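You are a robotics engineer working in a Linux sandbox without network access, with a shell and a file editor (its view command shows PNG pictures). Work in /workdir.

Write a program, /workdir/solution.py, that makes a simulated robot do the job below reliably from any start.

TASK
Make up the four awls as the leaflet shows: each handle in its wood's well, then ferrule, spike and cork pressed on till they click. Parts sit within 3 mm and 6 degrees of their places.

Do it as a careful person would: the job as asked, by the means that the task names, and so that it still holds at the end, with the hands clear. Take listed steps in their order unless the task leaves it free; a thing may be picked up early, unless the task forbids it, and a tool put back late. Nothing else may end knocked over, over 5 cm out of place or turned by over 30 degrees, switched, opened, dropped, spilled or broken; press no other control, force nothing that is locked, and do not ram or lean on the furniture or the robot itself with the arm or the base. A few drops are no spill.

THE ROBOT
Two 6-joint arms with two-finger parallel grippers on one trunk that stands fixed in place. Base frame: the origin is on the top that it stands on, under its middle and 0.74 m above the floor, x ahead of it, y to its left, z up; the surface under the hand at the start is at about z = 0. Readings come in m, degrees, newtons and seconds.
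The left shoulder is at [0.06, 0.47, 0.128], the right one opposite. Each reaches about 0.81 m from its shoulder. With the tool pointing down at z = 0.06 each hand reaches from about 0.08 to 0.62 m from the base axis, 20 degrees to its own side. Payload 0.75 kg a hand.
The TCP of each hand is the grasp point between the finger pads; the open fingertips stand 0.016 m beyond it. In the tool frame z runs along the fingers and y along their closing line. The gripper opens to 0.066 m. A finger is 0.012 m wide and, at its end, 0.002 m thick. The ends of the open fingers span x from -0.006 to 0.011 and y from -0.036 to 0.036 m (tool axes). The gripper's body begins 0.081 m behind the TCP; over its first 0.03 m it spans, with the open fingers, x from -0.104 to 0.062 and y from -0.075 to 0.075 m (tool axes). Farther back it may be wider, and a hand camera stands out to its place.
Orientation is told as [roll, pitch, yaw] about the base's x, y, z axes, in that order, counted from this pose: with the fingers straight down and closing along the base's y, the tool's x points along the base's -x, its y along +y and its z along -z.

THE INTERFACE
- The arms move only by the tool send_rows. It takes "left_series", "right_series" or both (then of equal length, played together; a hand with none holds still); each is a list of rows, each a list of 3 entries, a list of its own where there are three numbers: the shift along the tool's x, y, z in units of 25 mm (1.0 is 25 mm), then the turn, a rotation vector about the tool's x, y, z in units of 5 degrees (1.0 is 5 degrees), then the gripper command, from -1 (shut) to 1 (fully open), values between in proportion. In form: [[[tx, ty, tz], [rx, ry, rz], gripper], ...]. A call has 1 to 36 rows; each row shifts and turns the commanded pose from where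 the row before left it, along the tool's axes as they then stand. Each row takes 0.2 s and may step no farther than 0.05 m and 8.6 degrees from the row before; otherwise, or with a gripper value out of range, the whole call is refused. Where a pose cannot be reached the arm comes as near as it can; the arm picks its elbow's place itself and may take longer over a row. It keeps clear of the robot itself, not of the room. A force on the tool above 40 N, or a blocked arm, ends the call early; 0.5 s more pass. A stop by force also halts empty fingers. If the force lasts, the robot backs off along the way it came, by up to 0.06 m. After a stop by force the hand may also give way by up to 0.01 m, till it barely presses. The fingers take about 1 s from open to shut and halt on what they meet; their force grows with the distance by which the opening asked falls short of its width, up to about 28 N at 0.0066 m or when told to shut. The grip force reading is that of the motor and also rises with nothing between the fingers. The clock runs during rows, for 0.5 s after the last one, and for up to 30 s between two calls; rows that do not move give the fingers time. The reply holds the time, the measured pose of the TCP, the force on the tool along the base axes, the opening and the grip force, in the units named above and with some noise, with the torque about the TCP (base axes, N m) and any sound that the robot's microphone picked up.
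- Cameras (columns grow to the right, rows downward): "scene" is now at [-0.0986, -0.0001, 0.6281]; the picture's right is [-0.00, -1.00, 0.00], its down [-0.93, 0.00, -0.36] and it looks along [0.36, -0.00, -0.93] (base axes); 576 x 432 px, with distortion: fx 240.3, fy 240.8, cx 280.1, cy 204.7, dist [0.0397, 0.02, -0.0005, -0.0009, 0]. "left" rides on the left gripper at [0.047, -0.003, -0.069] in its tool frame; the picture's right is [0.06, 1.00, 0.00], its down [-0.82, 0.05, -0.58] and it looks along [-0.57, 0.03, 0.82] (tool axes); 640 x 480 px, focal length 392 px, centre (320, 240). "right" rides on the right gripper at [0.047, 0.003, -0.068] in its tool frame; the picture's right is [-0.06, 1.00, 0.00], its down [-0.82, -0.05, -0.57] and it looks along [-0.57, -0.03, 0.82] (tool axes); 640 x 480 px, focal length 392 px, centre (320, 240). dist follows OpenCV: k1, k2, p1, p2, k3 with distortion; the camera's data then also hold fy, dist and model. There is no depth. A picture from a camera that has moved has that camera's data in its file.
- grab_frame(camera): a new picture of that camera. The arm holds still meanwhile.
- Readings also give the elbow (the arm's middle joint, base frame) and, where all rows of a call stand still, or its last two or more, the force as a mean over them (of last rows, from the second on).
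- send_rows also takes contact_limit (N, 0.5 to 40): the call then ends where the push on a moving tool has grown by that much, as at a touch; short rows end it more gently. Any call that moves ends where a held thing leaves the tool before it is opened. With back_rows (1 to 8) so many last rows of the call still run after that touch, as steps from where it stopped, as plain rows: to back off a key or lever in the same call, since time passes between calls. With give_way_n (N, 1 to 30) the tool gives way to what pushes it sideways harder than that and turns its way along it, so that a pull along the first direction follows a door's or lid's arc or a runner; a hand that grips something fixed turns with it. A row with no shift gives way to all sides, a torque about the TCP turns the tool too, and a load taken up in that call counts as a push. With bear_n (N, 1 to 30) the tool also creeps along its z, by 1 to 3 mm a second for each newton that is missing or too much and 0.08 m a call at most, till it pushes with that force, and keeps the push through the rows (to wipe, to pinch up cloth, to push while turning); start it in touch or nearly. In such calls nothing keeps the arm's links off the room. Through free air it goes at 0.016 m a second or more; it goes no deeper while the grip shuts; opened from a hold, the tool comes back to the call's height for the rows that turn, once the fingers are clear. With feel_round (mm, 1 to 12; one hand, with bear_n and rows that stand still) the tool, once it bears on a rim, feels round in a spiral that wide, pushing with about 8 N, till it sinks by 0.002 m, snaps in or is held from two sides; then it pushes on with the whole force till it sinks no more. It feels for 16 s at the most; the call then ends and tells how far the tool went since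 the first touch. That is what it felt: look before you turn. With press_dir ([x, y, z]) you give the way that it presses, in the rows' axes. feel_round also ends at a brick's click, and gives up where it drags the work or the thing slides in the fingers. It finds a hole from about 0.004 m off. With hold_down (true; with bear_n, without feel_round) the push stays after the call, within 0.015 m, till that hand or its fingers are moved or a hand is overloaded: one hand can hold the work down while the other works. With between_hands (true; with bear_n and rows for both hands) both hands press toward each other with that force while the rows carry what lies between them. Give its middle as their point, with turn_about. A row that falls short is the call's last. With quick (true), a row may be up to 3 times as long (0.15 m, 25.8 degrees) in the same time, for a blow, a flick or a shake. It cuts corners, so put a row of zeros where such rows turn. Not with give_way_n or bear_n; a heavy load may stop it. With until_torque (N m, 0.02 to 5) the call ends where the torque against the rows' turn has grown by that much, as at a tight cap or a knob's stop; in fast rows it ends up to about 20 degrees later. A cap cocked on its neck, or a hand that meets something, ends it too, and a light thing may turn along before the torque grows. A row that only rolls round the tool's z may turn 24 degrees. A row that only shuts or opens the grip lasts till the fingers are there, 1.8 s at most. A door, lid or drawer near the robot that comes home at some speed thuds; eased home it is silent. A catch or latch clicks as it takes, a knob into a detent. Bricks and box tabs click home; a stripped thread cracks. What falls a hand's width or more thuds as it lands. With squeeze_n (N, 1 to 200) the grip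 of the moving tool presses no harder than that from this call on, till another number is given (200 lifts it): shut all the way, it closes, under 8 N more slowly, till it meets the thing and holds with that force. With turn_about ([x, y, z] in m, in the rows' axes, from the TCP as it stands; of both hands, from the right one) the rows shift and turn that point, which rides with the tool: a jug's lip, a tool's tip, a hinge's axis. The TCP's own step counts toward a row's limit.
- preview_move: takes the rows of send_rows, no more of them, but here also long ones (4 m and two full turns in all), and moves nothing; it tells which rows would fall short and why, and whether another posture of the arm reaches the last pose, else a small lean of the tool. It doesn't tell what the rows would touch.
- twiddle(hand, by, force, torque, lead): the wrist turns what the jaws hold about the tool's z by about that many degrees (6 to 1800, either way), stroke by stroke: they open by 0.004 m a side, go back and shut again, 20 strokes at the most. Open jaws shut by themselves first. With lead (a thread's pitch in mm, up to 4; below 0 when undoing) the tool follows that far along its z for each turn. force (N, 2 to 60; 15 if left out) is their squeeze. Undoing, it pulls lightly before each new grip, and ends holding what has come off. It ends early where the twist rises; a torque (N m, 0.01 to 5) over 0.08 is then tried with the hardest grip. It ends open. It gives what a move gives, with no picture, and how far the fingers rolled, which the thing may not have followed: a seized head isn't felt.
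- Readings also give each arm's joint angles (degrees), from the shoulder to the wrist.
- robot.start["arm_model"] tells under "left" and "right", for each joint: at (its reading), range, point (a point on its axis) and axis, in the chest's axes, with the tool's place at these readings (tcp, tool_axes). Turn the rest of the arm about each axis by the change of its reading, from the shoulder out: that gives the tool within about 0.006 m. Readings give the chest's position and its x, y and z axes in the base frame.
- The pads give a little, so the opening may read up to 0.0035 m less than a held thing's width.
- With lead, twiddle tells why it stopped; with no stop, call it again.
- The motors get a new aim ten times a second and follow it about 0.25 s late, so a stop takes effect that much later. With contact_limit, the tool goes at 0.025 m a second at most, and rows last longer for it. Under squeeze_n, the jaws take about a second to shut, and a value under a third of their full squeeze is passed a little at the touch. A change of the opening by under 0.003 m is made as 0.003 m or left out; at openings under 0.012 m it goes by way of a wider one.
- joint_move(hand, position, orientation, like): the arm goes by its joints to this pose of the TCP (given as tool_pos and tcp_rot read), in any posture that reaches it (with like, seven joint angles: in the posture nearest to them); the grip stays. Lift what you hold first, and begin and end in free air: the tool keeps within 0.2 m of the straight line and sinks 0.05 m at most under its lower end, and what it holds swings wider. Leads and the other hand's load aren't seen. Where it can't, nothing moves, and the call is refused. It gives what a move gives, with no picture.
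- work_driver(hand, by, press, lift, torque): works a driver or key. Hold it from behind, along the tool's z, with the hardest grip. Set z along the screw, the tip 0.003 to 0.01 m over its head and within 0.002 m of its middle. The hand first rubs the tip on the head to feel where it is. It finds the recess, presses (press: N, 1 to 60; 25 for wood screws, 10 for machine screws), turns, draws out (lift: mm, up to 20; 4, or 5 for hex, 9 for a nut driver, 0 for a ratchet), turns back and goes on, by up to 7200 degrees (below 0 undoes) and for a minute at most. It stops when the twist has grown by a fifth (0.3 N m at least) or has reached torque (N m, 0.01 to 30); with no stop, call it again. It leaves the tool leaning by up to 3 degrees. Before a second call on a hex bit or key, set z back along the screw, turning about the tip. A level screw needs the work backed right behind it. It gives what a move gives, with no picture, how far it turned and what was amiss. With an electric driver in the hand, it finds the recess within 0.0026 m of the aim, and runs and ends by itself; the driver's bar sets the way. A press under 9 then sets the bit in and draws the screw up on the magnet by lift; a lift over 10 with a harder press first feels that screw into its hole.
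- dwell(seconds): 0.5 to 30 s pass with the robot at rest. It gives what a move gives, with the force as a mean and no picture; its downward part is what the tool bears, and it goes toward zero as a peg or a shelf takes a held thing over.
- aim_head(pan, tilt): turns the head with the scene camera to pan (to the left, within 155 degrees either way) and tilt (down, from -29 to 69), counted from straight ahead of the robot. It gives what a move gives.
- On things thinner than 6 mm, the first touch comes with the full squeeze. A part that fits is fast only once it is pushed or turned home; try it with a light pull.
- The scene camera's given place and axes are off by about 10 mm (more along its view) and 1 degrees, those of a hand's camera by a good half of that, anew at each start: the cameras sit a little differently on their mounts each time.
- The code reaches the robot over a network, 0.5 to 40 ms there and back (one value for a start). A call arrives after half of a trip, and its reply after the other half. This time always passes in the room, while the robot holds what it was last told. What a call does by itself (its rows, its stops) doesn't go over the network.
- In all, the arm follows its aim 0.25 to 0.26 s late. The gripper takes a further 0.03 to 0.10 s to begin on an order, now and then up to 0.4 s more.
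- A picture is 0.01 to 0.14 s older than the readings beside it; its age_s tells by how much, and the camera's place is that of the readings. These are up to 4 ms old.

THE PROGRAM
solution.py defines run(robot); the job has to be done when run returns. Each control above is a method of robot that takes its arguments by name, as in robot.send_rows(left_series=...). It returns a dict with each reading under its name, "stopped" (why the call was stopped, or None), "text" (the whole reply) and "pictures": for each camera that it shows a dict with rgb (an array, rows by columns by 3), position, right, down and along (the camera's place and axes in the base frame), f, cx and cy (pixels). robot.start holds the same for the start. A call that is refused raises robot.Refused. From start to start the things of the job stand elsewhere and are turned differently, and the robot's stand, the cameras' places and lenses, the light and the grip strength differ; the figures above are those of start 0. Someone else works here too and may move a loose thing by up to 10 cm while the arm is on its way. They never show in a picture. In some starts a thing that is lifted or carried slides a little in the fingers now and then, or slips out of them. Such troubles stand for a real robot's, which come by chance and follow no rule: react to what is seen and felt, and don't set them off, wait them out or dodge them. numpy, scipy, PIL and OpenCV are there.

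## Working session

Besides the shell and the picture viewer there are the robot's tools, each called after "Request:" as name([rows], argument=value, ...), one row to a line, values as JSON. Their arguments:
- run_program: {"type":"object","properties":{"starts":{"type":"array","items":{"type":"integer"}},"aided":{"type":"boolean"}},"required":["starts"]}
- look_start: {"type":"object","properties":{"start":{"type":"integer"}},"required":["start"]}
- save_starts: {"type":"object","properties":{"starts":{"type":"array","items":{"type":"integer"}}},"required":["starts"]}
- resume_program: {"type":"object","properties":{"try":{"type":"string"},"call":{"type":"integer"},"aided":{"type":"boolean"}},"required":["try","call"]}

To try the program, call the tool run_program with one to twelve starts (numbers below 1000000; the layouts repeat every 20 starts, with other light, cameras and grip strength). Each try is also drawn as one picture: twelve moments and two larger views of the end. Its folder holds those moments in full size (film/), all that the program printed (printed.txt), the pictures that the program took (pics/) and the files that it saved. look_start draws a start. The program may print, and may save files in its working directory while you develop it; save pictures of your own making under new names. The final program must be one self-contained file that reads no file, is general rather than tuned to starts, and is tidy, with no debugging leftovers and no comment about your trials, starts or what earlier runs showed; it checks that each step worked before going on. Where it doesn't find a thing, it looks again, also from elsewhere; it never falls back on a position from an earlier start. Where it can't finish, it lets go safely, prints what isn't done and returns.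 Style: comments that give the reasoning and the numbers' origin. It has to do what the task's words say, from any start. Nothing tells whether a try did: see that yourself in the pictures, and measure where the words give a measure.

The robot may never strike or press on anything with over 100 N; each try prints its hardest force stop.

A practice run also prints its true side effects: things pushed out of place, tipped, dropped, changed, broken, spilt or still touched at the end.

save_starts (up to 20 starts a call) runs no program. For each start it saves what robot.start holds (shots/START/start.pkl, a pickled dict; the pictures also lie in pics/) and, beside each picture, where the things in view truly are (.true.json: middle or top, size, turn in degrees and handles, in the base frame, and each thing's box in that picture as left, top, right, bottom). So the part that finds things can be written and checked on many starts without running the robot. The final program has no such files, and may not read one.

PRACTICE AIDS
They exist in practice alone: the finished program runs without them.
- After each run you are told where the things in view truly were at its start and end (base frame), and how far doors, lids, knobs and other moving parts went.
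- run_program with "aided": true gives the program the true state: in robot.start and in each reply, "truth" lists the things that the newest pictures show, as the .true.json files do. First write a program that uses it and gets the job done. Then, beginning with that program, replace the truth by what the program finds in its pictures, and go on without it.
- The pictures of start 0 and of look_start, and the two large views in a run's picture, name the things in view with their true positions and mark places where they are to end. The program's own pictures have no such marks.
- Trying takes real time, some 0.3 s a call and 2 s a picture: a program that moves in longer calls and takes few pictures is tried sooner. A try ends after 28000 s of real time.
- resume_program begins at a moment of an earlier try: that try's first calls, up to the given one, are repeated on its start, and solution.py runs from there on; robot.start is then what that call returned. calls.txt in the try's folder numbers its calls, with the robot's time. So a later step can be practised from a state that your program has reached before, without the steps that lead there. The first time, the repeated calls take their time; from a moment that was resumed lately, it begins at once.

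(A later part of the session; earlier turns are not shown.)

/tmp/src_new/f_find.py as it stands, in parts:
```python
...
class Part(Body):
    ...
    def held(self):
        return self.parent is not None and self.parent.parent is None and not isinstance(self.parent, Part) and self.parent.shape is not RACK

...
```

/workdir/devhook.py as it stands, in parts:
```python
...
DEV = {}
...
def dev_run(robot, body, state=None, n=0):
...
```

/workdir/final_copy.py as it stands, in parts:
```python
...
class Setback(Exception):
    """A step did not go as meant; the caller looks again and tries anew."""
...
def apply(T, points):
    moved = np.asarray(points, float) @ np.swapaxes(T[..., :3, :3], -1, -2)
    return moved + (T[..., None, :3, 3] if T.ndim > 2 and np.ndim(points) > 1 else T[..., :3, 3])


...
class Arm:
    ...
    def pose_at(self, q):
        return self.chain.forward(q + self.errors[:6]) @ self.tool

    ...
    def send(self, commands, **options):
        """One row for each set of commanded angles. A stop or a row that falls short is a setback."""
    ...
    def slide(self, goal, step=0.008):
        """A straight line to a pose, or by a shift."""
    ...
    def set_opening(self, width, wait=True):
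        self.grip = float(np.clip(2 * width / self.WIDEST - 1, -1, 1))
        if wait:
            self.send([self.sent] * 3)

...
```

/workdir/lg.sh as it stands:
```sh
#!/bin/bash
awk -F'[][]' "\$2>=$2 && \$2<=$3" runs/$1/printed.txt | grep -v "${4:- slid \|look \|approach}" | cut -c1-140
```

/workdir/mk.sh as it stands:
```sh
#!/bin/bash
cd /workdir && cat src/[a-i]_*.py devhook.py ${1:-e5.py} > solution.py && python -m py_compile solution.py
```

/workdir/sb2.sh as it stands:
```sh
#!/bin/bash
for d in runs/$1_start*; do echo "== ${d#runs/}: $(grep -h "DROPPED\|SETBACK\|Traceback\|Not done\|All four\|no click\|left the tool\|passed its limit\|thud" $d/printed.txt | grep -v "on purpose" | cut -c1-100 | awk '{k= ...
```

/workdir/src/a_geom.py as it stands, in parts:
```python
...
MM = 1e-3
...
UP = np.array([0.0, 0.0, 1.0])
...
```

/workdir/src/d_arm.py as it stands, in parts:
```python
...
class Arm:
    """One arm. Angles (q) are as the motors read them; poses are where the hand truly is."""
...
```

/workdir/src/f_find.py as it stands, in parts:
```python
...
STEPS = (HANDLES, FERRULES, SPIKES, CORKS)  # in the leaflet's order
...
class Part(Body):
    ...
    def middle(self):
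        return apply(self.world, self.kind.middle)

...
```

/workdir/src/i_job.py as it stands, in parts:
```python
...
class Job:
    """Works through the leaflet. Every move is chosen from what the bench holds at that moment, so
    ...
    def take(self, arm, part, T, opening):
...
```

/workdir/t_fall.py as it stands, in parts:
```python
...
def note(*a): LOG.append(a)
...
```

Request:
run_program(starts=[92,93,94,95,96,97,98,99,88,89,90,91], aided=true)

```text
start 92: the program ran to its end; ended at 1484 s after 809 calls; force stops 0; side effects: none; picture: runs/046_start92/film.png
truly, at the start (base frame, m): blackwood handle middle [0.555, 0.36, 0.04], turned -131.0 degrees; boxwood handle middle [0.204, 0.206, 0.04], turned 152.0 degrees; padauk handle middle [0.336, 0.469, 0.04], turned -163.0 degrees; purpleheart handle middle [0.226, 0.374, 0.04], turned 87.0 degrees; brass ferrule middle [0.153, 0.291, 0.007], turned 74.0 degrees; steel spike middle [0.381, -0.082, 0.052], turned 83.0 degrees; cork guard middle [0.225, -0.19, 0.008], turned 13.0 degrees; brass ferrule middle [0.365, 0.32, 0.007], turned 24.0 degrees; steel spike middle [0.376, -0.122, 0.052], turned 83.0 degrees; cork guard middle [0.198, -0.104, 0.008], turned 179.0 degrees; brass ferrule middle [0.272, -0.048, 0.007], turned -157.0 degrees; steel spike middle [0.371, -0.161, 0.052], turned 83.0 degrees; cork guard middle [0.137, -0.025, 0.008], turned -41.0 degrees; brass ferrule middle [0.307, 0.408, 0.007], turned 30.0 degrees; steel spike middle [0.366, -0.201, 0.052], turned 83.0 degrees; cork guard middle [0.185, -0.275, 0.008], turned -176.0 degrees
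truly, at the end (base frame, m): blackwood handle middle [0.318, 0.236, 0.05], turned 83.0 degrees; boxwood handle middle [0.318, 0.172, 0.05], turned 163.0 degrees; padauk handle middle [0.318, 0.108, 0.05], turned 147.0 degrees; purpleheart handle middle [0.318, 0.044, 0.05], turned 62.0 degrees; brass ferrule middle [0.318, 0.236, 0.083], turned 96.0 degrees; steel spike middle [0.318, 0.236, 0.112], turned 99.0 degrees; cork guard middle [0.318, 0.044, 0.153], turned -57.0 degrees; brass ferrule middle [0.318, 0.108, 0.083], turned 56.0 degrees; cork guard middle [0.318, 0.172, 0.153], turned 155.0 degrees; brass ferrule middle [0.318, 0.044, 0.083], turned -137.0 degrees; cork guard middle [0.318, 0.108, 0.153], turned -80.0 degrees; brass ferrule middle [0.318, 0.172, 0.083], turned -4.0 degrees; cork guard middle [0.318, 0.236, 0.153], turned 42.0 degrees; star knob middle [0.28, -0.47, 0.012], turned 90.0 degrees; padauk segment middle [0.275, -0.575, 0.011], turned -93.0 degrees; maple segment middle [0.2, -0.575, 0.011], turned -88.0 degrees

start 93: the program ran to its end; ended at 1703 s after 905 calls; force stops 0; side effects: none; picture: runs/046_start93/film.png
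truly, at the start (base frame, m): blackwood handle middle [0.132, 0.093, 0.04], turned -131.0 degrees; boxwood handle middle [0.364, -0.016, 0.04], turned -21.0 degrees; padauk handle middle [0.195, 0.157, 0.04], turned 37.0 degrees; purpleheart handle middle [0.263, 0.296, 0.04], turned 110.0 degrees; brass ferrule middle [0.179, -0.126, 0.007], turned -154.0 degrees; steel spike middle [0.244, -0.205, 0.052], turned 89.0 degrees; cork guard middle [0.153, 0.008, 0.008], turned -4.0 degrees; brass ferrule middle [0.355, 0.105, 0.007], turned -92.0 degrees; steel spike middle [0.243, -0.245, 0.052], turned 89.0 degrees; cork guard middle [0.346, -0.088, 0.008], turned 8.0 degrees; brass ferrule middle [0.092, 0.192, 0.007], turned 12.0 degrees; steel spike middle [0.243, -0.285, 0.052], turned 89.0 degrees; cork guard middle [0.145, -0.339, 0.008], turned -135.0 degrees; brass ferrule middle [0.336, -0.138, 0.007], turned -30.0 degrees; steel spike middle [0.242, -0.325, 0.052], turned 89.0 degrees; cork guard middle [0.14, -0.041, 0.008], turned 132.0 degrees
truly, at the end (base frame, m): blackwood handle middle [0.268, 0.086, 0.05], turned -178.0 degrees; boxwood handle middle [0.268, 0.022, 0.05], turned -10.0 degrees; padauk handle middle [0.268, -0.042, 0.05], turned 32.0 degrees; purpleheart handle middle [0.268, -0.106, 0.05], turned 82.0 degrees; brass ferrule middle [0.268, -0.106, 0.083], turned 100.0 degrees; cork guard middle [0.268, 0.086, 0.153], turned 33.0 degrees; brass ferrule middle [0.268, 0.086, 0.083], turned 1.0 degrees; cork guard middle [0.268, 0.022, 0.153], turned -39.0 degrees; brass ferrule middle [0.268, -0.042, 0.083], turned 87.0 degrees; steel spike middle [0.268, 0.022, 0.112], turned 69.0 degrees; cork guard middle [0.268, -0.042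, 0.153], turned -30.0 degrees; brass ferrule middle [0.268, 0.022, 0.083], turned -103.0 degrees; steel spike middle [0.268, 0.086, 0.112], turned 71.0 degrees; cork guard middle [0.268, -0.106, 0.153], turned 22.0 degrees; star knob middle [0.23, -0.62, 0.012], turned 90.0 degrees; drilled spike block middle [0.242, -0.267, 0.014], turned -91.0 degrees

start 94: the program ran to its end; ended at 1700 s after 894 calls; force stops 0; side effects: none; picture: runs/046_start94/film.png
truly, at the start (base frame, m): blackwood handle middle [0.318, 0.258, 0.04], turned 23.0 degrees; boxwood handle middle [0.452, -0.081, 0.04], turned 9.0 degrees; padauk handle middle [0.385, 0.182, 0.04], turned -139.0 degrees; purpleheart handle middle [0.284, 0.419, 0.04], turned 128.0 degrees; brass ferrule middle [0.426, -0.018, 0.007], turned 155.0 degrees; steel spike middle [0.328, -0.255, 0.052], turned 60.0 degrees; cork guard middle [0.137, -0.123, 0.008], turned -175.0 degrees; brass ferrule middle [0.445, 0.06, 0.007], turned -117.0 degrees; steel spike middle [0.308, -0.289, 0.052], turned 60.0 degrees; cork guard middle [0.492, -0.194, 0.008], turned -19.0 degrees; brass ferrule middle [0.16, 0.096, 0.007], turned -131.0 degrees; steel spike middle [0.288, -0.324, 0.052], turned 60.0 degrees; cork guard middle [0.469, -0.132, 0.008], turned -29.0 degrees; brass ferrule middle [0.483, 0.133, 0.007], turned 49.0 degrees; steel spike middle [0.268, -0.358, 0.052], turned 60.0 degrees; cork guard middle [0.554, -0.385, 0.008], turned 123.0 degrees
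truly, at the end (base frame, m): blackwood handle middle [0.368, 0.086, 0.05], turned 9.0 degrees; boxwood handle middle [0.368, 0.022, 0.05], turned 30.0 degrees; padauk handle middle [0.368, -0.042, 0.05], turned -162.0 degrees; purpleheart handle middle [0.368, -0.106, 0.05], turned 32.0 degrees; brass ferrule middle [0.368, -0.106, 0.083], turned 84.0 degrees; cork guard middle [0.368, 0.086, 0.153], turned 47.0 degrees; brass ferrule middle [0.368, 0.022, 0.083], turned -174.0 degrees; steel spike middle [0.368, -0.042, 0.112], turned 46.0 degrees; cork guard middle [0.368, 0.022, 0.153], turned -173.0 degrees; brass ferrule middle [0.368, 0.086, 0.083], turned -63.0 degrees; steel spike middle [0.368, 0.022, 0.112], turned 91.0 degrees; cork guard middle [0.368, -0.042, 0.153], turned -57.0 degrees; brass ferrule middle [0.368, -0.042, 0.083], turned 48.0 degrees; cork guard middle [0.368, -0.106, 0.153], turned -31.0 degrees; star knob middle [0.33, -0.62, 0.012], turned 90.0 degrees; drilled spike block middle [0.298, -0.308, 0.014], turned -120.0 degrees

start 95: the program ran to its end; ended at 1521 s after 829 calls; force stops 0; side effects: none; picture: runs/046_start95/film.png
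truly, at the start (base frame, m): blackwood handle middle [0.173, 0.084, 0.04], turned -119.0 degrees; boxwood handle middle [0.293, 0.334, 0.04], turned 151.0 degrees; padauk handle middle [0.212, 0.407, 0.04], turned -23.0 degrees; purpleheart handle middle [0.217, 0.274, 0.04], turned 55.0 degrees; brass ferrule middle [0.217, 0.225, 0.007], turned 20.0 degrees; steel spike middle [0.334, -0.186, 0.052], turned 114.0 degrees; cork guard middle [0.087, -0.267, 0.008], turned 94.0 degrees; brass ferrule middle [0.466, 0.249, 0.007], turned -16.0 degrees; steel spike middle [0.35, -0.222, 0.052], turned 114.0 degrees; cork guard middle [0.091, -0.107, 0.008], turned 115.0 degrees; brass ferrule middle [0.193, 0.178, 0.007], turned 9.0 degrees; steel spike middle [0.366, -0.259, 0.052], turned 114.0 degrees; cork guard middle [0.267, -0.269, 0.008], turned -51.0 degrees; brass ferrule middle [0.215, -0.086, 0.007], turned 119.0 degrees; steel spike middle [0.382, -0.296, 0.052], turned 114.0 degrees; cork guard middle [0.215, -0.163, 0.008], turned 48.0 degrees
truly, at the end (base frame, m): blackwood handle middle [0.318, 0.136, 0.05], turned -54.0 degrees; boxwood handle middle [0.318, 0.072, 0.05], turned 124.0 degrees; padauk handle middle [0.318, 0.008, 0.05], turned -65.0 degrees; purpleheart handle middle [0.318, -0.056, 0.05], turned 41.0 degrees; brass ferrule middle [0.318, 0.008, 0.083], turned 31.0 degrees; cork guard middle [0.318, 0.136, 0.153], turned 43.0 degrees; brass ferrule middle [0.318, 0.136, 0.083], turned -44.0 degrees; cork guard middle [0.318, 0.008, 0.153], turned -148.0 degrees; brass ferrule middle [0.318, 0.072, 0.083], turned 18.0 degrees; cork guard middle [0.318, -0.056, 0.153], turned -36.0 degrees; brass ferrule middle [0.318, -0.056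, 0.083], turned 114.0 degrees; steel spike middle [0.318, 0.136, 0.112], turned 116.0 degrees; cork guard middle [0.318, 0.072, 0.153], turned -69.0 degrees; star knob middle [0.28, -0.57, 0.012], turned 90.0 degrees; padauk segment middle [0.275, -0.675, 0.011], turned -93.0 degrees; maple segment middle [0.2, -0.675, 0.011], turned -88.0 degrees

start 96: the program ran to its end; ended at 1753 s after 935 calls; force stops 0; side effects: none; picture: runs/046_start96/film.png
truly, at the start (base frame, m): blackwood handle middle [0.282, 0.337, 0.04], turned 174.0 degrees; boxwood handle middle [0.185, 0.175, 0.04], turned 102.0 degrees; padauk handle middle [0.308, 0.442, 0.04], turned 144.0 degrees; purpleheart handle middle [0.342, 0.147, 0.04], turned -44.0 degrees; brass ferrule middle [0.371, 0.244, 0.007], turned 60.0 degrees; steel spike middle [0.344, -0.177, 0.052], turned 67.0 degrees; cork guard middle [0.307, 0.028, 0.008], turned -93.0 degrees; brass ferrule middle [0.202, 0.334, 0.007], turned -2.0 degrees; steel spike middle [0.328, -0.214, 0.052], turned 67.0 degrees; cork guard middle [0.346, -0.037, 0.008], turned -120.0 degrees; brass ferrule middle [0.107, 0.153, 0.007], turned 165.0 degrees; steel spike middle [0.313, -0.251, 0.052], turned 67.0 degrees; cork guard middle [0.207, 0.081, 0.008], turned 52.0 degrees; brass ferrule middle [0.321, -0.078, 0.007], turned 28.0 degrees; steel spike middle [0.297, -0.288, 0.052], turned 67.0 degrees; cork guard middle [-0.003, -0.212, 0.008], turned -47.0 degrees
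truly, at the end (base frame, m): blackwood handle middle [0.268, 0.186, 0.05], turned 163.0 degrees; boxwood handle middle [0.268, 0.122, 0.05], turned 116.0 degrees; padauk handle middle [0.268, 0.058, 0.05], turned 160.0 degrees; purpleheart handle middle [0.268, -0.006, 0.05], turned -66.0 degrees; brass ferrule middle [0.268, 0.186, 0.083], turned 57.0 degrees; steel spike middle [0.268, -0.006, 0.112], turned 88.0 degrees; cork guard middle [0.268, 0.186, 0.153], turned 30.0 degrees; brass ferrule middle [0.268, 0.122, 0.083], turned -21.0 degrees; steel spike middle [0.268, 0.058, 0.112], turned 89.0 degrees; cork guard middle [0.268, -0.006, 0.153], turned -29.0 degrees; brass ferrule middle [0.268, 0.058, 0.083], turned -116.0 degrees; steel spike middle [0.268, 0.122, 0.112], turned 62.0 degrees; cork guard middle [0.268, 0.122, 0.153], turned 32.0 degrees; brass ferrule middle [0.268, -0.006, 0.083], turned 129.0 degrees; steel spike middle [0.268, 0.186, 0.112], turned 66.0 degrees; cork guard middle [0.268, 0.058, 0.153], turned -120.0 degrees

start 97: the program ran to its end; ended at 1588 s after 863 calls; force stops 0; side effects: none; picture: runs/046_start97/film.png
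truly, at the start (base frame, m): blackwood handle middle [0.268, -0.02, 0.04], turned 104.0 degrees; boxwood handle middle [0.157, 0.172, 0.04], turned 0.0 degrees; padauk handle middle [0.342, 0.201, 0.04], turned 45.0 degrees; purpleheart handle middle [0.221, 0.355, 0.04], turned -158.0 degrees; brass ferrule middle [0.472, 0.09, 0.007], turned -59.0 degrees; steel spike middle [0.37, -0.292, 0.052], turned 130.0 degrees; cork guard middle [0.134, -0.248, 0.008], turned -178.0 degrees; brass ferrule middle [0.264, 0.056, 0.007], turned -121.0 degrees; steel spike middle [0.396, -0.323, 0.052], turned 130.0 degrees; cork guard middle [0.202, -0.1, 0.008], turned 130.0 degrees; brass ferrule middle [0.447, -0.139, 0.007], turned 75.0 degrees; steel spike middle [0.421, -0.354, 0.052], turned 130.0 degrees; cork guard middle [0.124, -0.322, 0.008], turned 171.0 degrees; brass ferrule middle [0.22, -0.014, 0.007], turned -50.0 degrees; steel spike middle [0.447, -0.385, 0.052], turned 130.0 degrees; cork guard middle [0.311, -0.198, 0.008], turned 167.0 degrees
truly, at the end (base frame, m): blackwood handle middle [0.368, 0.086, 0.05], turned 125.0 degrees; boxwood handle middle [0.368, 0.022, 0.05], turned 46.0 degrees; padauk handle middle [0.368, -0.042, 0.05], turned 33.0 degrees; purpleheart handle middle [0.368, -0.106, 0.05], turned -112.0 degrees; brass ferrule middle [0.368, 0.086, 0.083], turned -84.0 degrees; steel spike middle [0.368, 0.086, 0.112], turned -159.0 degrees; cork guard middle [0.368, 0.022, 0.153], turned 156.0 degrees; brass ferrule middle [0.368, 0.022, 0.083], turned -107.0 degrees; steel spike middle [0.368, 0.022, 0.112], turned -161.0 degrees; cork guard middle [0.368, 0.086, 0.153], turned 47.0 degrees; brass ferrule middle [0.368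, -0.106, 0.083], turned 10.0 degrees; cork guard middle [0.368, -0.106, 0.153], turned -48.0 degrees; brass ferrule middle [0.368, -0.042, 0.083], turned -71.0 degrees; cork guard middle [0.368, -0.042, 0.153], turned -91.0 degrees; star knob middle [0.33, -0.62, 0.012], turned 90.0 degrees; drilled spike block middle [0.408, -0.34, 0.014], turned -50.0 degrees

start 98: the program ran to its end; ended at 1523 s after 817 calls; force stops 0; side effects: none; picture: runs/046_start98/film.png
truly, at the start (base frame, m): blackwood handle middle [0.418, 0.41, 0.04], turned 47.0 degrees; boxwood handle middle [0.273, 0.134, 0.04], turned 165.0 degrees; padauk handle middle [0.204, 0.238, 0.04], turned -168.0 degrees; purpleheart handle middle [0.135, 0.082, 0.04], turned -154.0 degrees; brass ferrule middle [0.39, 0.254, 0.007], turned 65.0 degrees; steel spike middle [0.314, -0.239, 0.052], turned 108.0 degrees; cork guard middle [0.253, 0.215, 0.008], turned -89.0 degrees; brass ferrule middle [0.404, 0.361, 0.007], turned -83.0 degrees; steel spike middle [0.326, -0.277, 0.052], turned 108.0 degrees; cork guard middle [0.541, -0.355, 0.008], turned -1.0 degrees; brass ferrule middle [0.328, 0.286, 0.007], turned -19.0 degrees; steel spike middle [0.339, -0.315, 0.052], turned 108.0 degrees; cork guard middle [0.228, 0.008, 0.008], turned -39.0 degrees; brass ferrule middle [0.233, -0.245, 0.007], turned 139.0 degrees; steel spike middle [0.352, -0.352, 0.052], turned 108.0 degrees; cork guard middle [0.099, -0.091, 0.008], turned 11.0 degrees
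truly, at the end (base frame, m): blackwood handle middle [0.368, 0.086, 0.05], turned 14.0 degrees; boxwood handle middle [0.368, 0.022, 0.05], turned 166.0 degrees; padauk handle middle [0.368, -0.042, 0.05], turned -175.0 degrees; purpleheart handle middle [0.368, -0.106, 0.05], turned -113.0 degrees; brass ferrule middle [0.368, -0.042, 0.083], turned 35.0 degrees; cork guard middle [0.368, 0.022, 0.153], turned 149.0 degrees; brass ferrule middle [0.368, 0.086, 0.083], turned -110.0 degrees; cork guard middle [0.368, 0.086, 0.153], turned -166.0 degrees; brass ferrule middle [0.368, 0.022, 0.083], turned -44.0 degrees; cork guard middle [0.368, -0.106, 0.153], turned -60.0 degrees; brass ferrule middle [0.368, -0.106, 0.083], turned 59.0 degrees; steel spike middle [0.368, 0.086, 0.112], turned 112.0 degrees; cork guard middle [0.368, -0.042, 0.153], turned -60.0 degrees; star knob middle [0.33, -0.62, 0.012], turned 90.0 degrees; drilled spike block middle [0.332, -0.296, 0.014], turned -72.0 degrees; maple segment middle [0.25, -0.725, 0.011], turned -88.0 degrees

start 99: the program ran to its end; ended at 1505 s after 816 calls; force stops 0; side effects: none; picture: runs/046_start99/film.png
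truly, at the start (base frame, m): blackwood handle middle [0.356, 0.257, 0.04], turned 10.0 degrees; boxwood handle middle [0.111, 0.132, 0.04], turned 124.0 degrees; padauk handle middle [0.204, 0.365, 0.04], turned 63.0 degrees; purpleheart handle middle [0.146, 0.058, 0.04], turned 66.0 degrees; brass ferrule middle [0.053, 0.321, 0.007], turned 164.0 degrees; steel spike middle [0.367, -0.04, 0.052], turned 57.0 degrees; cork guard middle [0.084, -0.21, 0.008], turned 26.0 degrees; brass ferrule middle [0.141, -0.155, 0.007], turned 62.0 degrees; steel spike middle [0.345, -0.074, 0.052], turned 57.0 degrees; cork guard middle [0.351, 0.149, 0.008], turned -44.0 degrees; brass ferrule middle [0.372, 0.106, 0.007], turned 160.0 degrees; steel spike middle [0.324, -0.107, 0.052], turned 57.0 degrees; cork guard middle [0.033, -0.291, 0.008], turned 41.0 degrees; brass ferrule middle [0.343, -0.218, 0.007], turned -179.0 degrees; steel spike middle [0.302, -0.141, 0.052], turned 57.0 degrees; cork guard middle [0.187, -0.096, 0.008], turned 167.0 degrees
truly, at the end (base frame, m): blackwood handle middle [0.268, 0.186, 0.05], turned 4.0 degrees; boxwood handle middle [0.268, 0.122, 0.05], turned 60.0 degrees; padauk handle middle [0.268, 0.058, 0.05], turned 37.0 degrees; purpleheart handle middle [0.268, -0.006, 0.05], turned 146.0 degrees; brass ferrule middle [0.268, 0.186, 0.083], turned 107.0 degrees; steel spike middle [0.268, 0.186, 0.112], turned 89.0 degrees; cork guard middle [0.268, 0.122, 0.153], turned -73.0 degrees; brass ferrule middle [0.268, 0.058, 0.083], turned 34.0 degrees; steel spike middle [0.268, 0.122, 0.112], turned 104.0 degrees; cork guard middle [0.268, 0.186, 0.153], turned 31.0 degrees; brass ferrule middle [0.268, 0.122, 0.083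], turned 137.0 degrees; steel spike middle [0.268, -0.006, 0.112], turned 74.0 degrees; cork guard middle [0.268, 0.058, 0.153], turned -79.0 degrees; brass ferrule middle [0.268, -0.006, 0.083], turned 172.0 degrees; steel spike middle [0.268, 0.058, 0.112], turned 78.0 degrees; cork guard middle [0.268, -0.006, 0.153], turned -40.0 degrees

start 88: the program ran to its end; ended at 1590 s after 858 calls; force stops 0; side effects: none; picture: runs/046_start88/film.png
truly, at the start (base frame, m): blackwood handle middle [0.212, 0.452, 0.04], turned -88.0 degrees; boxwood handle middle [0.216, 0.185, 0.04], turned 17.0 degrees; padauk handle middle [0.365, 0.143, 0.04], turned 136.0 degrees; purpleheart handle middle [0.311, 0.299, 0.04], turned -81.0 degrees; brass ferrule middle [0.395, 0.067, 0.007], turned 81.0 degrees; steel spike middle [0.384, -0.151, 0.052], turned 110.0 degrees; cork guard middle [0.433, 0.194, 0.008], turned -150.0 degrees; brass ferrule middle [0.051, 0.201, 0.007], turned 23.0 degrees; steel spike middle [0.398, -0.189, 0.052], turned 110.0 degrees; cork guard middle [0.317, -0.094, 0.008], turned 123.0 degrees; brass ferrule middle [0.122, 0.061, 0.007], turned 142.0 degrees; steel spike middle [0.411, -0.226, 0.052], turned 110.0 degrees; cork guard middle [0.19, -0.363, 0.008], turned -10.0 degrees; brass ferrule middle [0.234, 0.132, 0.007], turned -63.0 degrees; steel spike middle [0.424, -0.264, 0.052], turned 110.0 degrees; cork guard middle [0.438, 0.049, 0.008], turned 57.0 degrees
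truly, at the end (base frame, m): blackwood handle middle [0.318, 0.186, 0.05], turned -134.0 degrees; boxwood handle middle [0.318, 0.122, 0.05], turned 22.0 degrees; padauk handle middle [0.318, 0.058, 0.05], turned 129.0 degrees; purpleheart handle middle [0.318, -0.006, 0.05], turned -115.0 degrees; brass ferrule middle [0.318, 0.058, 0.083], turned -158.0 degrees; steel spike middle [0.318, 0.186, 0.112], turned 154.0 degrees; cork guard middle [0.318, 0.186, 0.153], turned 39.0 degrees; brass ferrule middle [0.318, 0.186, 0.083], turned 16.0 degrees; steel spike middle [0.318, -0.006, 0.112], turned 132.0 degrees; cork guard middle [0.318, -0.006, 0.153], turned -53.0 degrees; brass ferrule middle [0.318, 0.122, 0.083], turned -114.0 degrees; steel spike middle [0.318, 0.058, 0.112], turned 102.0 degrees; cork guard middle [0.318, 0.058, 0.153], turned -87.0 degrees; brass ferrule middle [0.318, -0.006, 0.083], turned -117.0 degrees; steel spike middle [0.318, 0.122, 0.112], turned 111.0 degrees; cork guard middle [0.318, 0.122, 0.153], turned 31.0 degrees

start 89: the program ran to its end; ended at 1626 s after 860 calls; force stops 0; side effects: none; picture: runs/046_start89/film.png
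truly, at the start (base frame, m): blackwood handle middle [0.402, 0.29, 0.04], turned -149.0 degrees; boxwood handle middle [0.153, 0.329, 0.04], turned -172.0 degrees; padauk handle middle [0.244, 0.329, 0.04], turned -123.0 degrees; purpleheart handle middle [0.46, 0.075, 0.04], turned -101.0 degrees; brass ferrule middle [0.46, 0.393, 0.007], turned 6.0 degrees; steel spike middle [0.458, -0.167, 0.052], turned 63.0 degrees; cork guard middle [0.124, -0.199, 0.008], turned 99.0 degrees; brass ferrule middle [0.152, 0.07, 0.007], turned -75.0 degrees; steel spike middle [0.44, -0.203, 0.052], turned 63.0 degrees; cork guard middle [0.559, -0.313, 0.008], turned -30.0 degrees; brass ferrule middle [0.18, 0.114, 0.007], turned 125.0 degrees; steel spike middle [0.422, -0.239, 0.052], turned 63.0 degrees; cork guard middle [0.225, -0.096, 0.008], turned 14.0 degrees; brass ferrule middle [0.436, 0.236, 0.007], turned 69.0 degrees; steel spike middle [0.404, -0.274, 0.052], turned 63.0 degrees; cork guard middle [0.493, -0.009, 0.008], turned 118.0 degrees
truly, at the end (base frame, m): blackwood handle middle [0.368, 0.186, 0.05], turned -161.0 degrees; boxwood handle middle [0.368, 0.122, 0.05], turned -169.0 degrees; padauk handle middle [0.368, 0.058, 0.05], turned -137.0 degrees; purpleheart handle middle [0.368, -0.006, 0.05], turned -117.0 degrees; brass ferrule middle [0.368, 0.058, 0.083], turned -32.0 degrees; steel spike middle [0.368, 0.186, 0.112], turned 169.0 degrees; cork guard middle [0.368, 0.186, 0.153], turned 49.0 degrees; brass ferrule middle [0.368, -0.006, 0.083], turned 26.0 degrees; steel spike middle [0.368, -0.006, 0.112], turned 89.0 degrees; cork guard middle [0.368, 0.122, 0.153], turned -161.0 degrees; brass ferrule middle [0.368, 0.122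, 0.083], turned 149.0 degrees; steel spike middle [0.368, 0.058, 0.112], turned 90.0 degrees; cork guard middle [0.368, -0.006, 0.153], turned -46.0 degrees; brass ferrule middle [0.368, 0.186, 0.083], turned 32.0 degrees; steel spike middle [0.368, 0.122, 0.112], turned 55.0 degrees; cork guard middle [0.368, 0.058, 0.153], turned -179.0 degrees

start 90: the program ran to its end; ended at 1637 s after 878 calls; force stops 0; side effects: none; picture: runs/046_start90/film.png
truly, at the start (base frame, m): blackwood handle middle [0.211, 0.146, 0.04], turned -34.0 degrees; boxwood handle middle [0.349, 0.279, 0.04], turned 2.0 degrees; padauk handle middle [0.212, 0.236, 0.04], turned -86.0 degrees; purpleheart handle middle [0.19, 0.412, 0.04], turned 92.0 degrees; brass ferrule middle [0.381, 0.053, 0.007], turned -94.0 degrees; steel spike middle [0.235, -0.174, 0.052], turned 108.0 degrees; cork guard middle [0.259, -0.041, 0.008], turned -180.0 degrees; brass ferrule middle [0.401, 0.175, 0.007], turned -52.0 degrees; steel spike middle [0.247, -0.212, 0.052], turned 108.0 degrees; cork guard middle [0.42, -0.106, 0.008], turned 21.0 degrees; brass ferrule middle [0.458, 0.383, 0.007], turned 103.0 degrees; steel spike middle [0.259, -0.25, 0.052], turned 108.0 degrees; cork guard middle [0.207, 0.076, 0.008], turned 114.0 degrees; brass ferrule middle [0.367, -0.169, 0.007], turned -86.0 degrees; steel spike middle [0.271, -0.289, 0.052], turned 108.0 degrees; cork guard middle [0.34, -0.34, 0.008], turned -162.0 degrees
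truly, at the end (base frame, m): blackwood handle middle [0.318, 0.186, 0.05], turned -20.0 degrees; boxwood handle middle [0.318, 0.122, 0.05], turned -12.0 degrees; padauk handle middle [0.318, 0.058, 0.05], turned -84.0 degrees; purpleheart handle middle [0.318, -0.006, 0.05], turned -64.0 degrees; brass ferrule middle [0.318, 0.122, 0.083], turned 39.0 degrees; steel spike middle [0.318, 0.186, 0.112], turned 179.0 degrees; cork guard middle [0.318, 0.122, 0.153], turned 27.0 degrees; brass ferrule middle [0.318, 0.058, 0.083], turned 38.0 degrees; steel spike middle [0.318, -0.006, 0.112], turned 109.0 degrees; cork guard middle [0.318, 0.186, 0.153], turned -110.0 degrees; brass ferrule middle [0.318, 0.186, 0.083], turned 71.0 degrees; steel spike middle [0.318, 0.058, 0.112], turned 102.0 degrees; cork guard middle [0.318, 0.058, 0.153], turned 150.0 degrees; brass ferrule middle [0.318, -0.006, 0.083], turned -64.0 degrees; steel spike middle [0.318, 0.122, 0.112], turned 94.0 degrees; cork guard middle [0.318, -0.006, 0.153], turned -61.0 degrees

start 91: the program ran to its end; ended at 1516 s after 813 calls; force stops 0; side effects: none; picture: runs/046_start91/film.png
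truly, at the start (base frame, m): blackwood handle middle [0.282, 0.265, 0.04], turned 5.0 degrees; boxwood handle middle [0.442, 0.33, 0.04], turned 98.0 degrees; padauk handle middle [0.189, 0.314, 0.04], turned 84.0 degrees; purpleheart handle middle [0.473, 0.15, 0.04], turned 1.0 degrees; brass ferrule middle [0.277, 0.132, 0.007], turned -159.0 degrees; steel spike middle [0.439, -0.166, 0.052], turned 75.0 degrees; cork guard middle [0.19, 0.069, 0.008], turned -79.0 degrees; brass ferrule middle [0.281, 0.06, 0.007], turned -95.0 degrees; steel spike middle [0.428, -0.204, 0.052], turned 75.0 degrees; cork guard middle [0.35, -0.332, 0.008], turned 118.0 degrees; brass ferrule middle [0.266, 0.441, 0.007], turned 170.0 degrees; steel spike middle [0.418, -0.243, 0.052], turned 75.0 degrees; cork guard middle [0.418, -0.095, 0.008], turned 71.0 degrees; brass ferrule middle [0.44, 0.053, 0.007], turned 105.0 degrees; steel spike middle [0.408, -0.282, 0.052], turned 75.0 degrees; cork guard middle [0.246, -0.021, 0.008], turned 107.0 degrees
truly, at the end (base frame, m): blackwood handle middle [0.368, 0.186, 0.05], turned 8.0 degrees; boxwood handle middle [0.368, 0.122, 0.05], turned 72.0 degrees; padauk handle middle [0.368, 0.058, 0.05], turned 82.0 degrees; purpleheart handle middle [0.368, -0.006, 0.05], turned -27.0 degrees; brass ferrule middle [0.368, 0.058, 0.083], turned 174.0 degrees; steel spike middle [0.368, 0.186, 0.112], turned 170.0 degrees; cork guard middle [0.368, -0.006, 0.153], turned -61.0 degrees; brass ferrule middle [0.368, 0.186, 0.083], turned -119.0 degrees; steel spike middle [0.368, -0.006, 0.112], turned 103.0 degrees; cork guard middle [0.368, 0.058, 0.153], turned -157.0 degrees; brass ferrule middle [0.368, 0.122, 0.083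], turned 133.0 degrees; steel spike middle [0.368, 0.058, 0.112], turned 99.0 degrees; cork guard middle [0.368, 0.186, 0.153], turned 53.0 degrees; brass ferrule middle [0.368, -0.006, 0.083], turned 164.0 degrees; steel spike middle [0.368, 0.122, 0.112], turned 69.0 degrees; cork guard middle [0.368, 0.122, 0.153], turned 165.0 degrees
```

```bash
cd /workdir && ./sb2.sh 046
```

```text
== 046_start88: [300] the ferrule was not seen; OK
== 046_start89: [344] the ferrule was not seen; OK
== 046_start90: OK
== 046_start91: [660] the cork did not click; OK
== 046_start92: [722] the cork was not seen; OK
== 046_start93: [395] the cork was not seen; OK
== 046_start94: [282] the ferrule was not seen; OK
== 046_start95: OK
== 046_start96: [165] !! stopped in row 6 (left hand): the held thing left the tool; the commanded pose is now the m; Setback: stopped in row 6 (left hand): the held thing left the tool; the commanded pose is now the m; [165] stopped in row 6 (left hand): the held thing left the tool; the commanded pose is now ; OK
== 046_start97: [783] there was no free path; OK
== 046_start98: OK
== 046_start99: OK
```

```bash
cd /workdir && X=" slid \|look \|approach\|vacancy.* 0$\|costs\|line up\|trim"; echo 91; ./lg.sh 046_start91 636 680 "$X"; echo 97; ./lg.sh 046_start97 762 795 "$X"; for a in "88 296 312" "89 340 356" "92 718 734" "93 391 407" "94 278 294"; do set -- $a; echo == $1; ./lg.sh 046_start$1 $2 $3 "$X\|held\|grip\|base" | head -9; done
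```

```text
91
[636] felt [ 0.3 -0.6  6.2] [3.8, 1.8, 0.3]
[637] felt [-0.3 -0.4  6.1] [-0.8, 0.0, 2.6]
[638] felt [-0.4  0.3  5.9] [-2.0, -0.7, 2.8]
[642] base 0.90 part 0.94 [  0.1  -0.1 133.0] [-0.3  0.2]
[642] see cork 0.94
[642] press plan left 0.64 20.00
[642] press plan right 0.67 15.00
[646] base 0.83 part 0.93 [  0.1  -0.1 133.0] [-0.3  0.2]
[646] see cork 0.93
[648] base 0.85 part 0.90 [  0.0  -0.0 133.0] [-0.2 -0.2]
[648] see cork 0.90
[650] felt [-0.4  0.3  7.0] [1.6, -0.8, -0.2]
[651] felt [-0.0 -0.2  4.5] [0.6, -0.8, 1.0]
[652] felt [ 0.5 -0.4  4.3] [1.0, -2.5, 3.9]
[653] felt [-0.4  0.3  4.3] [-1.7, 3.5, 0.1]
[654] press 3 [-0.4  0.5 -0.5] [1.8, -2.7, 10.6] 0.00 False
[655] press 6 [-1.0  2.8 -1.0] [-1.3, 2.5, 10.6] 0.00 False
[660] base 0.81 part 0.91 [  0.1   0.0 133.0] [-0.3 -0.3]
[660] see cork 0.91
[660] SETBACK the cork did not click
[662] press plan left 1.41 25.00
[662] press plan right 0.93 15.00
[666] base 0.85 part 0.87 [  0.0   0.1 133.1] [-0.1  0.2]
[666] see cork 0.87
[668] base 0.83 part 0.91 [ -0.0   0.0 133.1] [0.1 0.4]
[668] see cork 0.91
[670] felt [-0.6 -0.4  4.6] [-0.8, -1.1, 0.8]
[671] felt [-0.6  0.1  4.6] [-1.0, -2.2, 1.4]
[672] felt [-0.5  0.3  4.5] [-1.9, -1.0, 1.8]
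[673] press 3 [-1.5 -1.4 -0.6] [-3.7, -4.7, 6.2] 0.00 False
[674] press 6 [-0.6 -1.2 -1.0] [0.2, -0.8, 11.5] 0.00 False
[675] !! None snap
[675] press 9 [-0.2 -1.2 -1.7] [3.0, 2.7, 16.4] 0.00 True
[680] base 0.82 part 0.92 [ -0.1  -0.1 133.0] [0.1 0.4]
[680] see cork 0.92
[680] plan cork [248.4 -24.1   8.1] left 4.91 -60 to [372.8 117.1]
97
[763] felt [-0.9 -0.7  8.4] [-4.3, -5.4, -3.2]
[764] felt [-0.6 -0.3  5.4] [0.6, 1.0, 1.0]
[765] felt [-0.3 -0.4  5.7] [-3.8, -5.1, -3.6]
[766] press 3 [-0.6 -1.1 -0.7] [-1.8, -0.4, 7.7] 0.00 False
[767] !! None snap
[767] press 6 [-1.1 -1.0 -2.0] [2.8, 5.1, 15.4] 0.00 True
[772] base 0.84 part 0.97 [ -0.3  -0.5 132.8] [0.0 0.3]
[772] see cork 0.97
[772] plan cork [ 122.8 -322.2    8.1] right 7.98 -115 to [ 368.0 -108.0]
[775] see cork 1.00
[777] see cork 1.00
[780] grip cork 15.10
[783] held 1.00 [ 0.2 -0.2  0.0  0.0 -0.0 -0.6]
[783] stop False [ 256.5 -164.6    8.8] [ 0.5 -0.9 -0.1] 6.69 q [ 66.2  31.7  96.1 -19.1  66.1 -45.3]
[783] SETBACK there was no free path
[787] stop False [237.5 -75.5   8.8] [-0.0 -1.0 -0.1] 7.10 q [ 69.3  47.3  68.5  -7.5  84.4 -20.2]
[790] held 1.00 [ 0.1  0.2 -0.3 -0.4  0.0 -0.1]
[792] held 1.00 [ 0.1  0.2 -0.2 -0.3  0.0 -0.1]
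[793] felt [-0.3  0.3 12.4] [-1.4, -1.8, -1.3]
[794] felt [-0.0  1.1 13.0] [-0.6, -0.9, -0.4]
[795] felt [ 0.1  0.5 12.7] [-3.2, -4.8, -1.1]
== 88
[298] see ferrule 0.85
[300] see ferrule 0.00
[300] forget ferrule [118.6  60.3   7.0]
[300] SETBACK the ferrule was not seen
[300] TRUTH unmodelled brass ferrule [148.0   3.0   7.0] 0
[307] new ferrule None [144.8   3.3   7.0] 90.00 [  1.0   1.0   0.9 103.0   0.8]
[307] plan ferrule [144.8   3.3   7.0] left 0.64 20 to [314.6 122.1]
[312] see ferrule 0.92
== 89
[342] see ferrule 0.93
[344] see ferrule 0.06
[344] forget ferrule [149.5  72.0   7.0]
[344] SETBACK the ferrule was not seen
[344] TRUTH unmodelled brass ferrule [75.0 30.0  7.0] 0
[350] new ferrule None [72.3 28.7  7.0] 90.00 [ 0.9  0.7  1.0 76.0  0.9]
[350] plan ferrule [72.3 28.7  7.0] left 2.33 40 to [365.1  -8.1]
[353] see ferrule 0.57
[355] see ferrule 0.90
== 92
[720] see cork 0.95
[722] see cork 0.00
[722] forget cork [ 178.9 -277.3    8.1]
[722] SETBACK the cork was not seen
[722] TRUTH unmodelled cork guard [ 210.0 -340.0    8.0] 93
[728] new cork None [ 202.7 -340.0    8.1] -3.00 [  0.9   1.0   0.8 130.0   0.7]
[728] plan cork [ 202.7 -340.0    8.1] right 7.81 -105 to [312.9 235.3]
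[731] see cork 0.90
[733] see cork 0.94
== 93
[393] see cork 0.98
[395] see cork 0.02
[395] forget cork [150.7   8.9   8.1]
[395] SETBACK the cork was not seen
[395] TRUTH unmodelled cork guard [190.0  51.0   8.0] 93
[401] new cork None [188.1  51.8   8.1] -3.00 [  0.9   1.0   1.0 107.0   0.8]
[401] plan cork [188.1  51.8   8.1] left 7.67 -95 to [265.9  21.3]
[404] see cork 0.97
[406] see cork 0.96
== 94
[280] see ferrule 0.92
[282] see ferrule 0.00
[282] forget ferrule [485.1 127.8   7.0]
[282] SETBACK the ferrule was not seen
[282] TRUTH unmodelled brass ferrule [483.0 193.0   7.0] 0
[288] new ferrule None [487.2 188.2   7.0] 90.00 [ 0.9  1.0  0.9 99.0  0.7]
[288] plan ferrule [487.2 188.2   7.0] left 0.46 20 to [369.8 -45.2]
[291] see ferrule 0.94
[293] see ferrule 0.98
```

```bash
cd /workdir && X=" slid \|look \|approach\|vacancy.* 0$\|costs\|line up\|trim\|felt"; ./lg.sh 046_start96 155 235 "$X"
```

```text
[156] see handle 0.97
[156] plan handle [306.6 444.9  42.7] left 0.00 0 to [268.7  59.6]
[159] see handle 0.90
[161] see handle 0.96
[163] grip handle 11.30
[165] !! stopped in row 6 (left hand): the held thing left the tool; the commanded pose is now the measured one None
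[165] SETBACK stopped in row 6 (left hand): the held thing left the tool; the commanded pose is now the measured one
[166] forget handle [297.8 444.8  77.6]
[172] new handle PADAUK [302.6 445.4  42.7] 90.00 [  0.9   1.0   1.0 186.0   0.9]
[172] plan handle [281.0 340.2  42.7] left 0.00 0 to [269.0 187.6]
[175] see handle 0.93
[177] see handle 0.93
[179] grip handle 11.40
[182] held 0.95 [ 0.1 -0.2 -1.1 -0.1  0.1  0.0]
[182] stop True [269.0 187.6  10.0] [0.0 0.0 1.0] 0.00 q [-52.6  15.3  98.8  -2.6  65.8  -4.7]
[185] held 0.95 [ 0.1 -0.2 -1.1 -0.1  0.0 -0.0]
[187] held 0.91 [-0.1 -0.1 -1.2  0.1  0.2  0.0]
[190] dipped 0 0.00 [-0.1 -0.0 -9.2] [2.1, -2.2, -1.3]
[191] held 0.94 [-0.3  0.1 -1.3  0.3  0.4  0.0]
[191] dipped seen [-0.6 -0.0 -9.3] 4.00
[192] lowered [-0.8  0.1  4.3] [-0.1, -1.4, -0.4]
[199] see handle 0.92
[199] plan handle [302.7 444.4  42.7] left 0.48 0 to [268.7  59.6]
[202] see handle 0.97
[204] see handle 0.99
[206] grip handle 11.40
[209] held 0.95 [ 0.4 -0.6 -1.4 -0.1 -0.2  0.0]
[209] stop True [268.7  59.6  10.0] [0.0 0.0 1.0] 0.00 q [-62.0  34.7  70.3  -2.9  75.0  -4.0]
[212] held 0.96 [ 0.5 -0.5 -1.5 -0.0 -0.1  0.0]
[214] held 0.95 [ 0.3 -0.3 -1.6  0.1 -0.0 -0.0]
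[217] dipped 0 0.00 [-0.2  1.0 -5.7] [-2.3, 2.6, -3.1]
[218] held 0.95 [ 0.3 -0.3 -1.4  0.0  0.0 -0.0]
[218] dipped seen [-0.3  0.8 -5.8] 4.00
[219] lowered [-0.2  0.2  4.4] [2.9, -4.4, 0.5]
[226] see handle 0.92
[226] plan ferrule [202.4 338.3   7.0] left 0.03 0 to [268.6 124.4]
[229] see ferrule 0.92
[231] see ferrule 0.96
[234] grip ferrule 15.70
```

```bash
cd /workdir && cat > e12.py <<'E'
# drops one part of each kind at a random moment of its carry
def run(robot):
    rng = np.random.default_rng(int(robot.start['left_tool_pos'][0] * 1e4 + robot.start['right_tool_pos'][1] * -1e7) + SEED)
    DEV['most'] = 30; send, take = Arm.send, Job.take
    due = {k.name: rng.integers(0, 4) for k in STEPS}
    def _take(self, arm, part, T, opening):
        k = part.kind.name; DEV['drop'] = None
        if due[k] <= 0:
            DEV['drop'] = [part.middle[2] + 0.04, int(rng.integers(0, 22))]
        due[k] -= 1
        return take(self, arm, part, T, opening)
    def _send(self, commands, **o):
        if self.held and DEV.get('drop'):
            z = apply(self.pose_at(np.array(commands)) @ self.held.T, self.held.kind.middle)[:, 2]
            high = np.flatnonzero(z > DEV['drop'][0])
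            if len(high) > DEV['drop'][1]:
                k = int(high[DEV['drop'][1]]) + 1; DEV['drop'] = None; due[self.held.kind.name] = 99
                send(self, commands[:k]); self.set_opening(self.opening + 0.03)
                note('DROPPED', self.held.kind.name, self.held.middle / MM)
                if self.held.kind.long: self.slide(0.04 * UP)
                self.send([self.sent] * 4); self.set_opening(0)
                raise Setback('dropped on purpose')
            DEV['drop'][1] -= len(high)
        return send(self, commands, **o)
    Arm.send, Job.take = _send, _take
    dev_run(robot, lambda job: job.run())
SEED = 5
E
./mk.sh e12.py; df -h /workdir | tail -1; du -sh runs
```

```text
/dev/vda        252G   27G   56G  33% /
25G	runs
```

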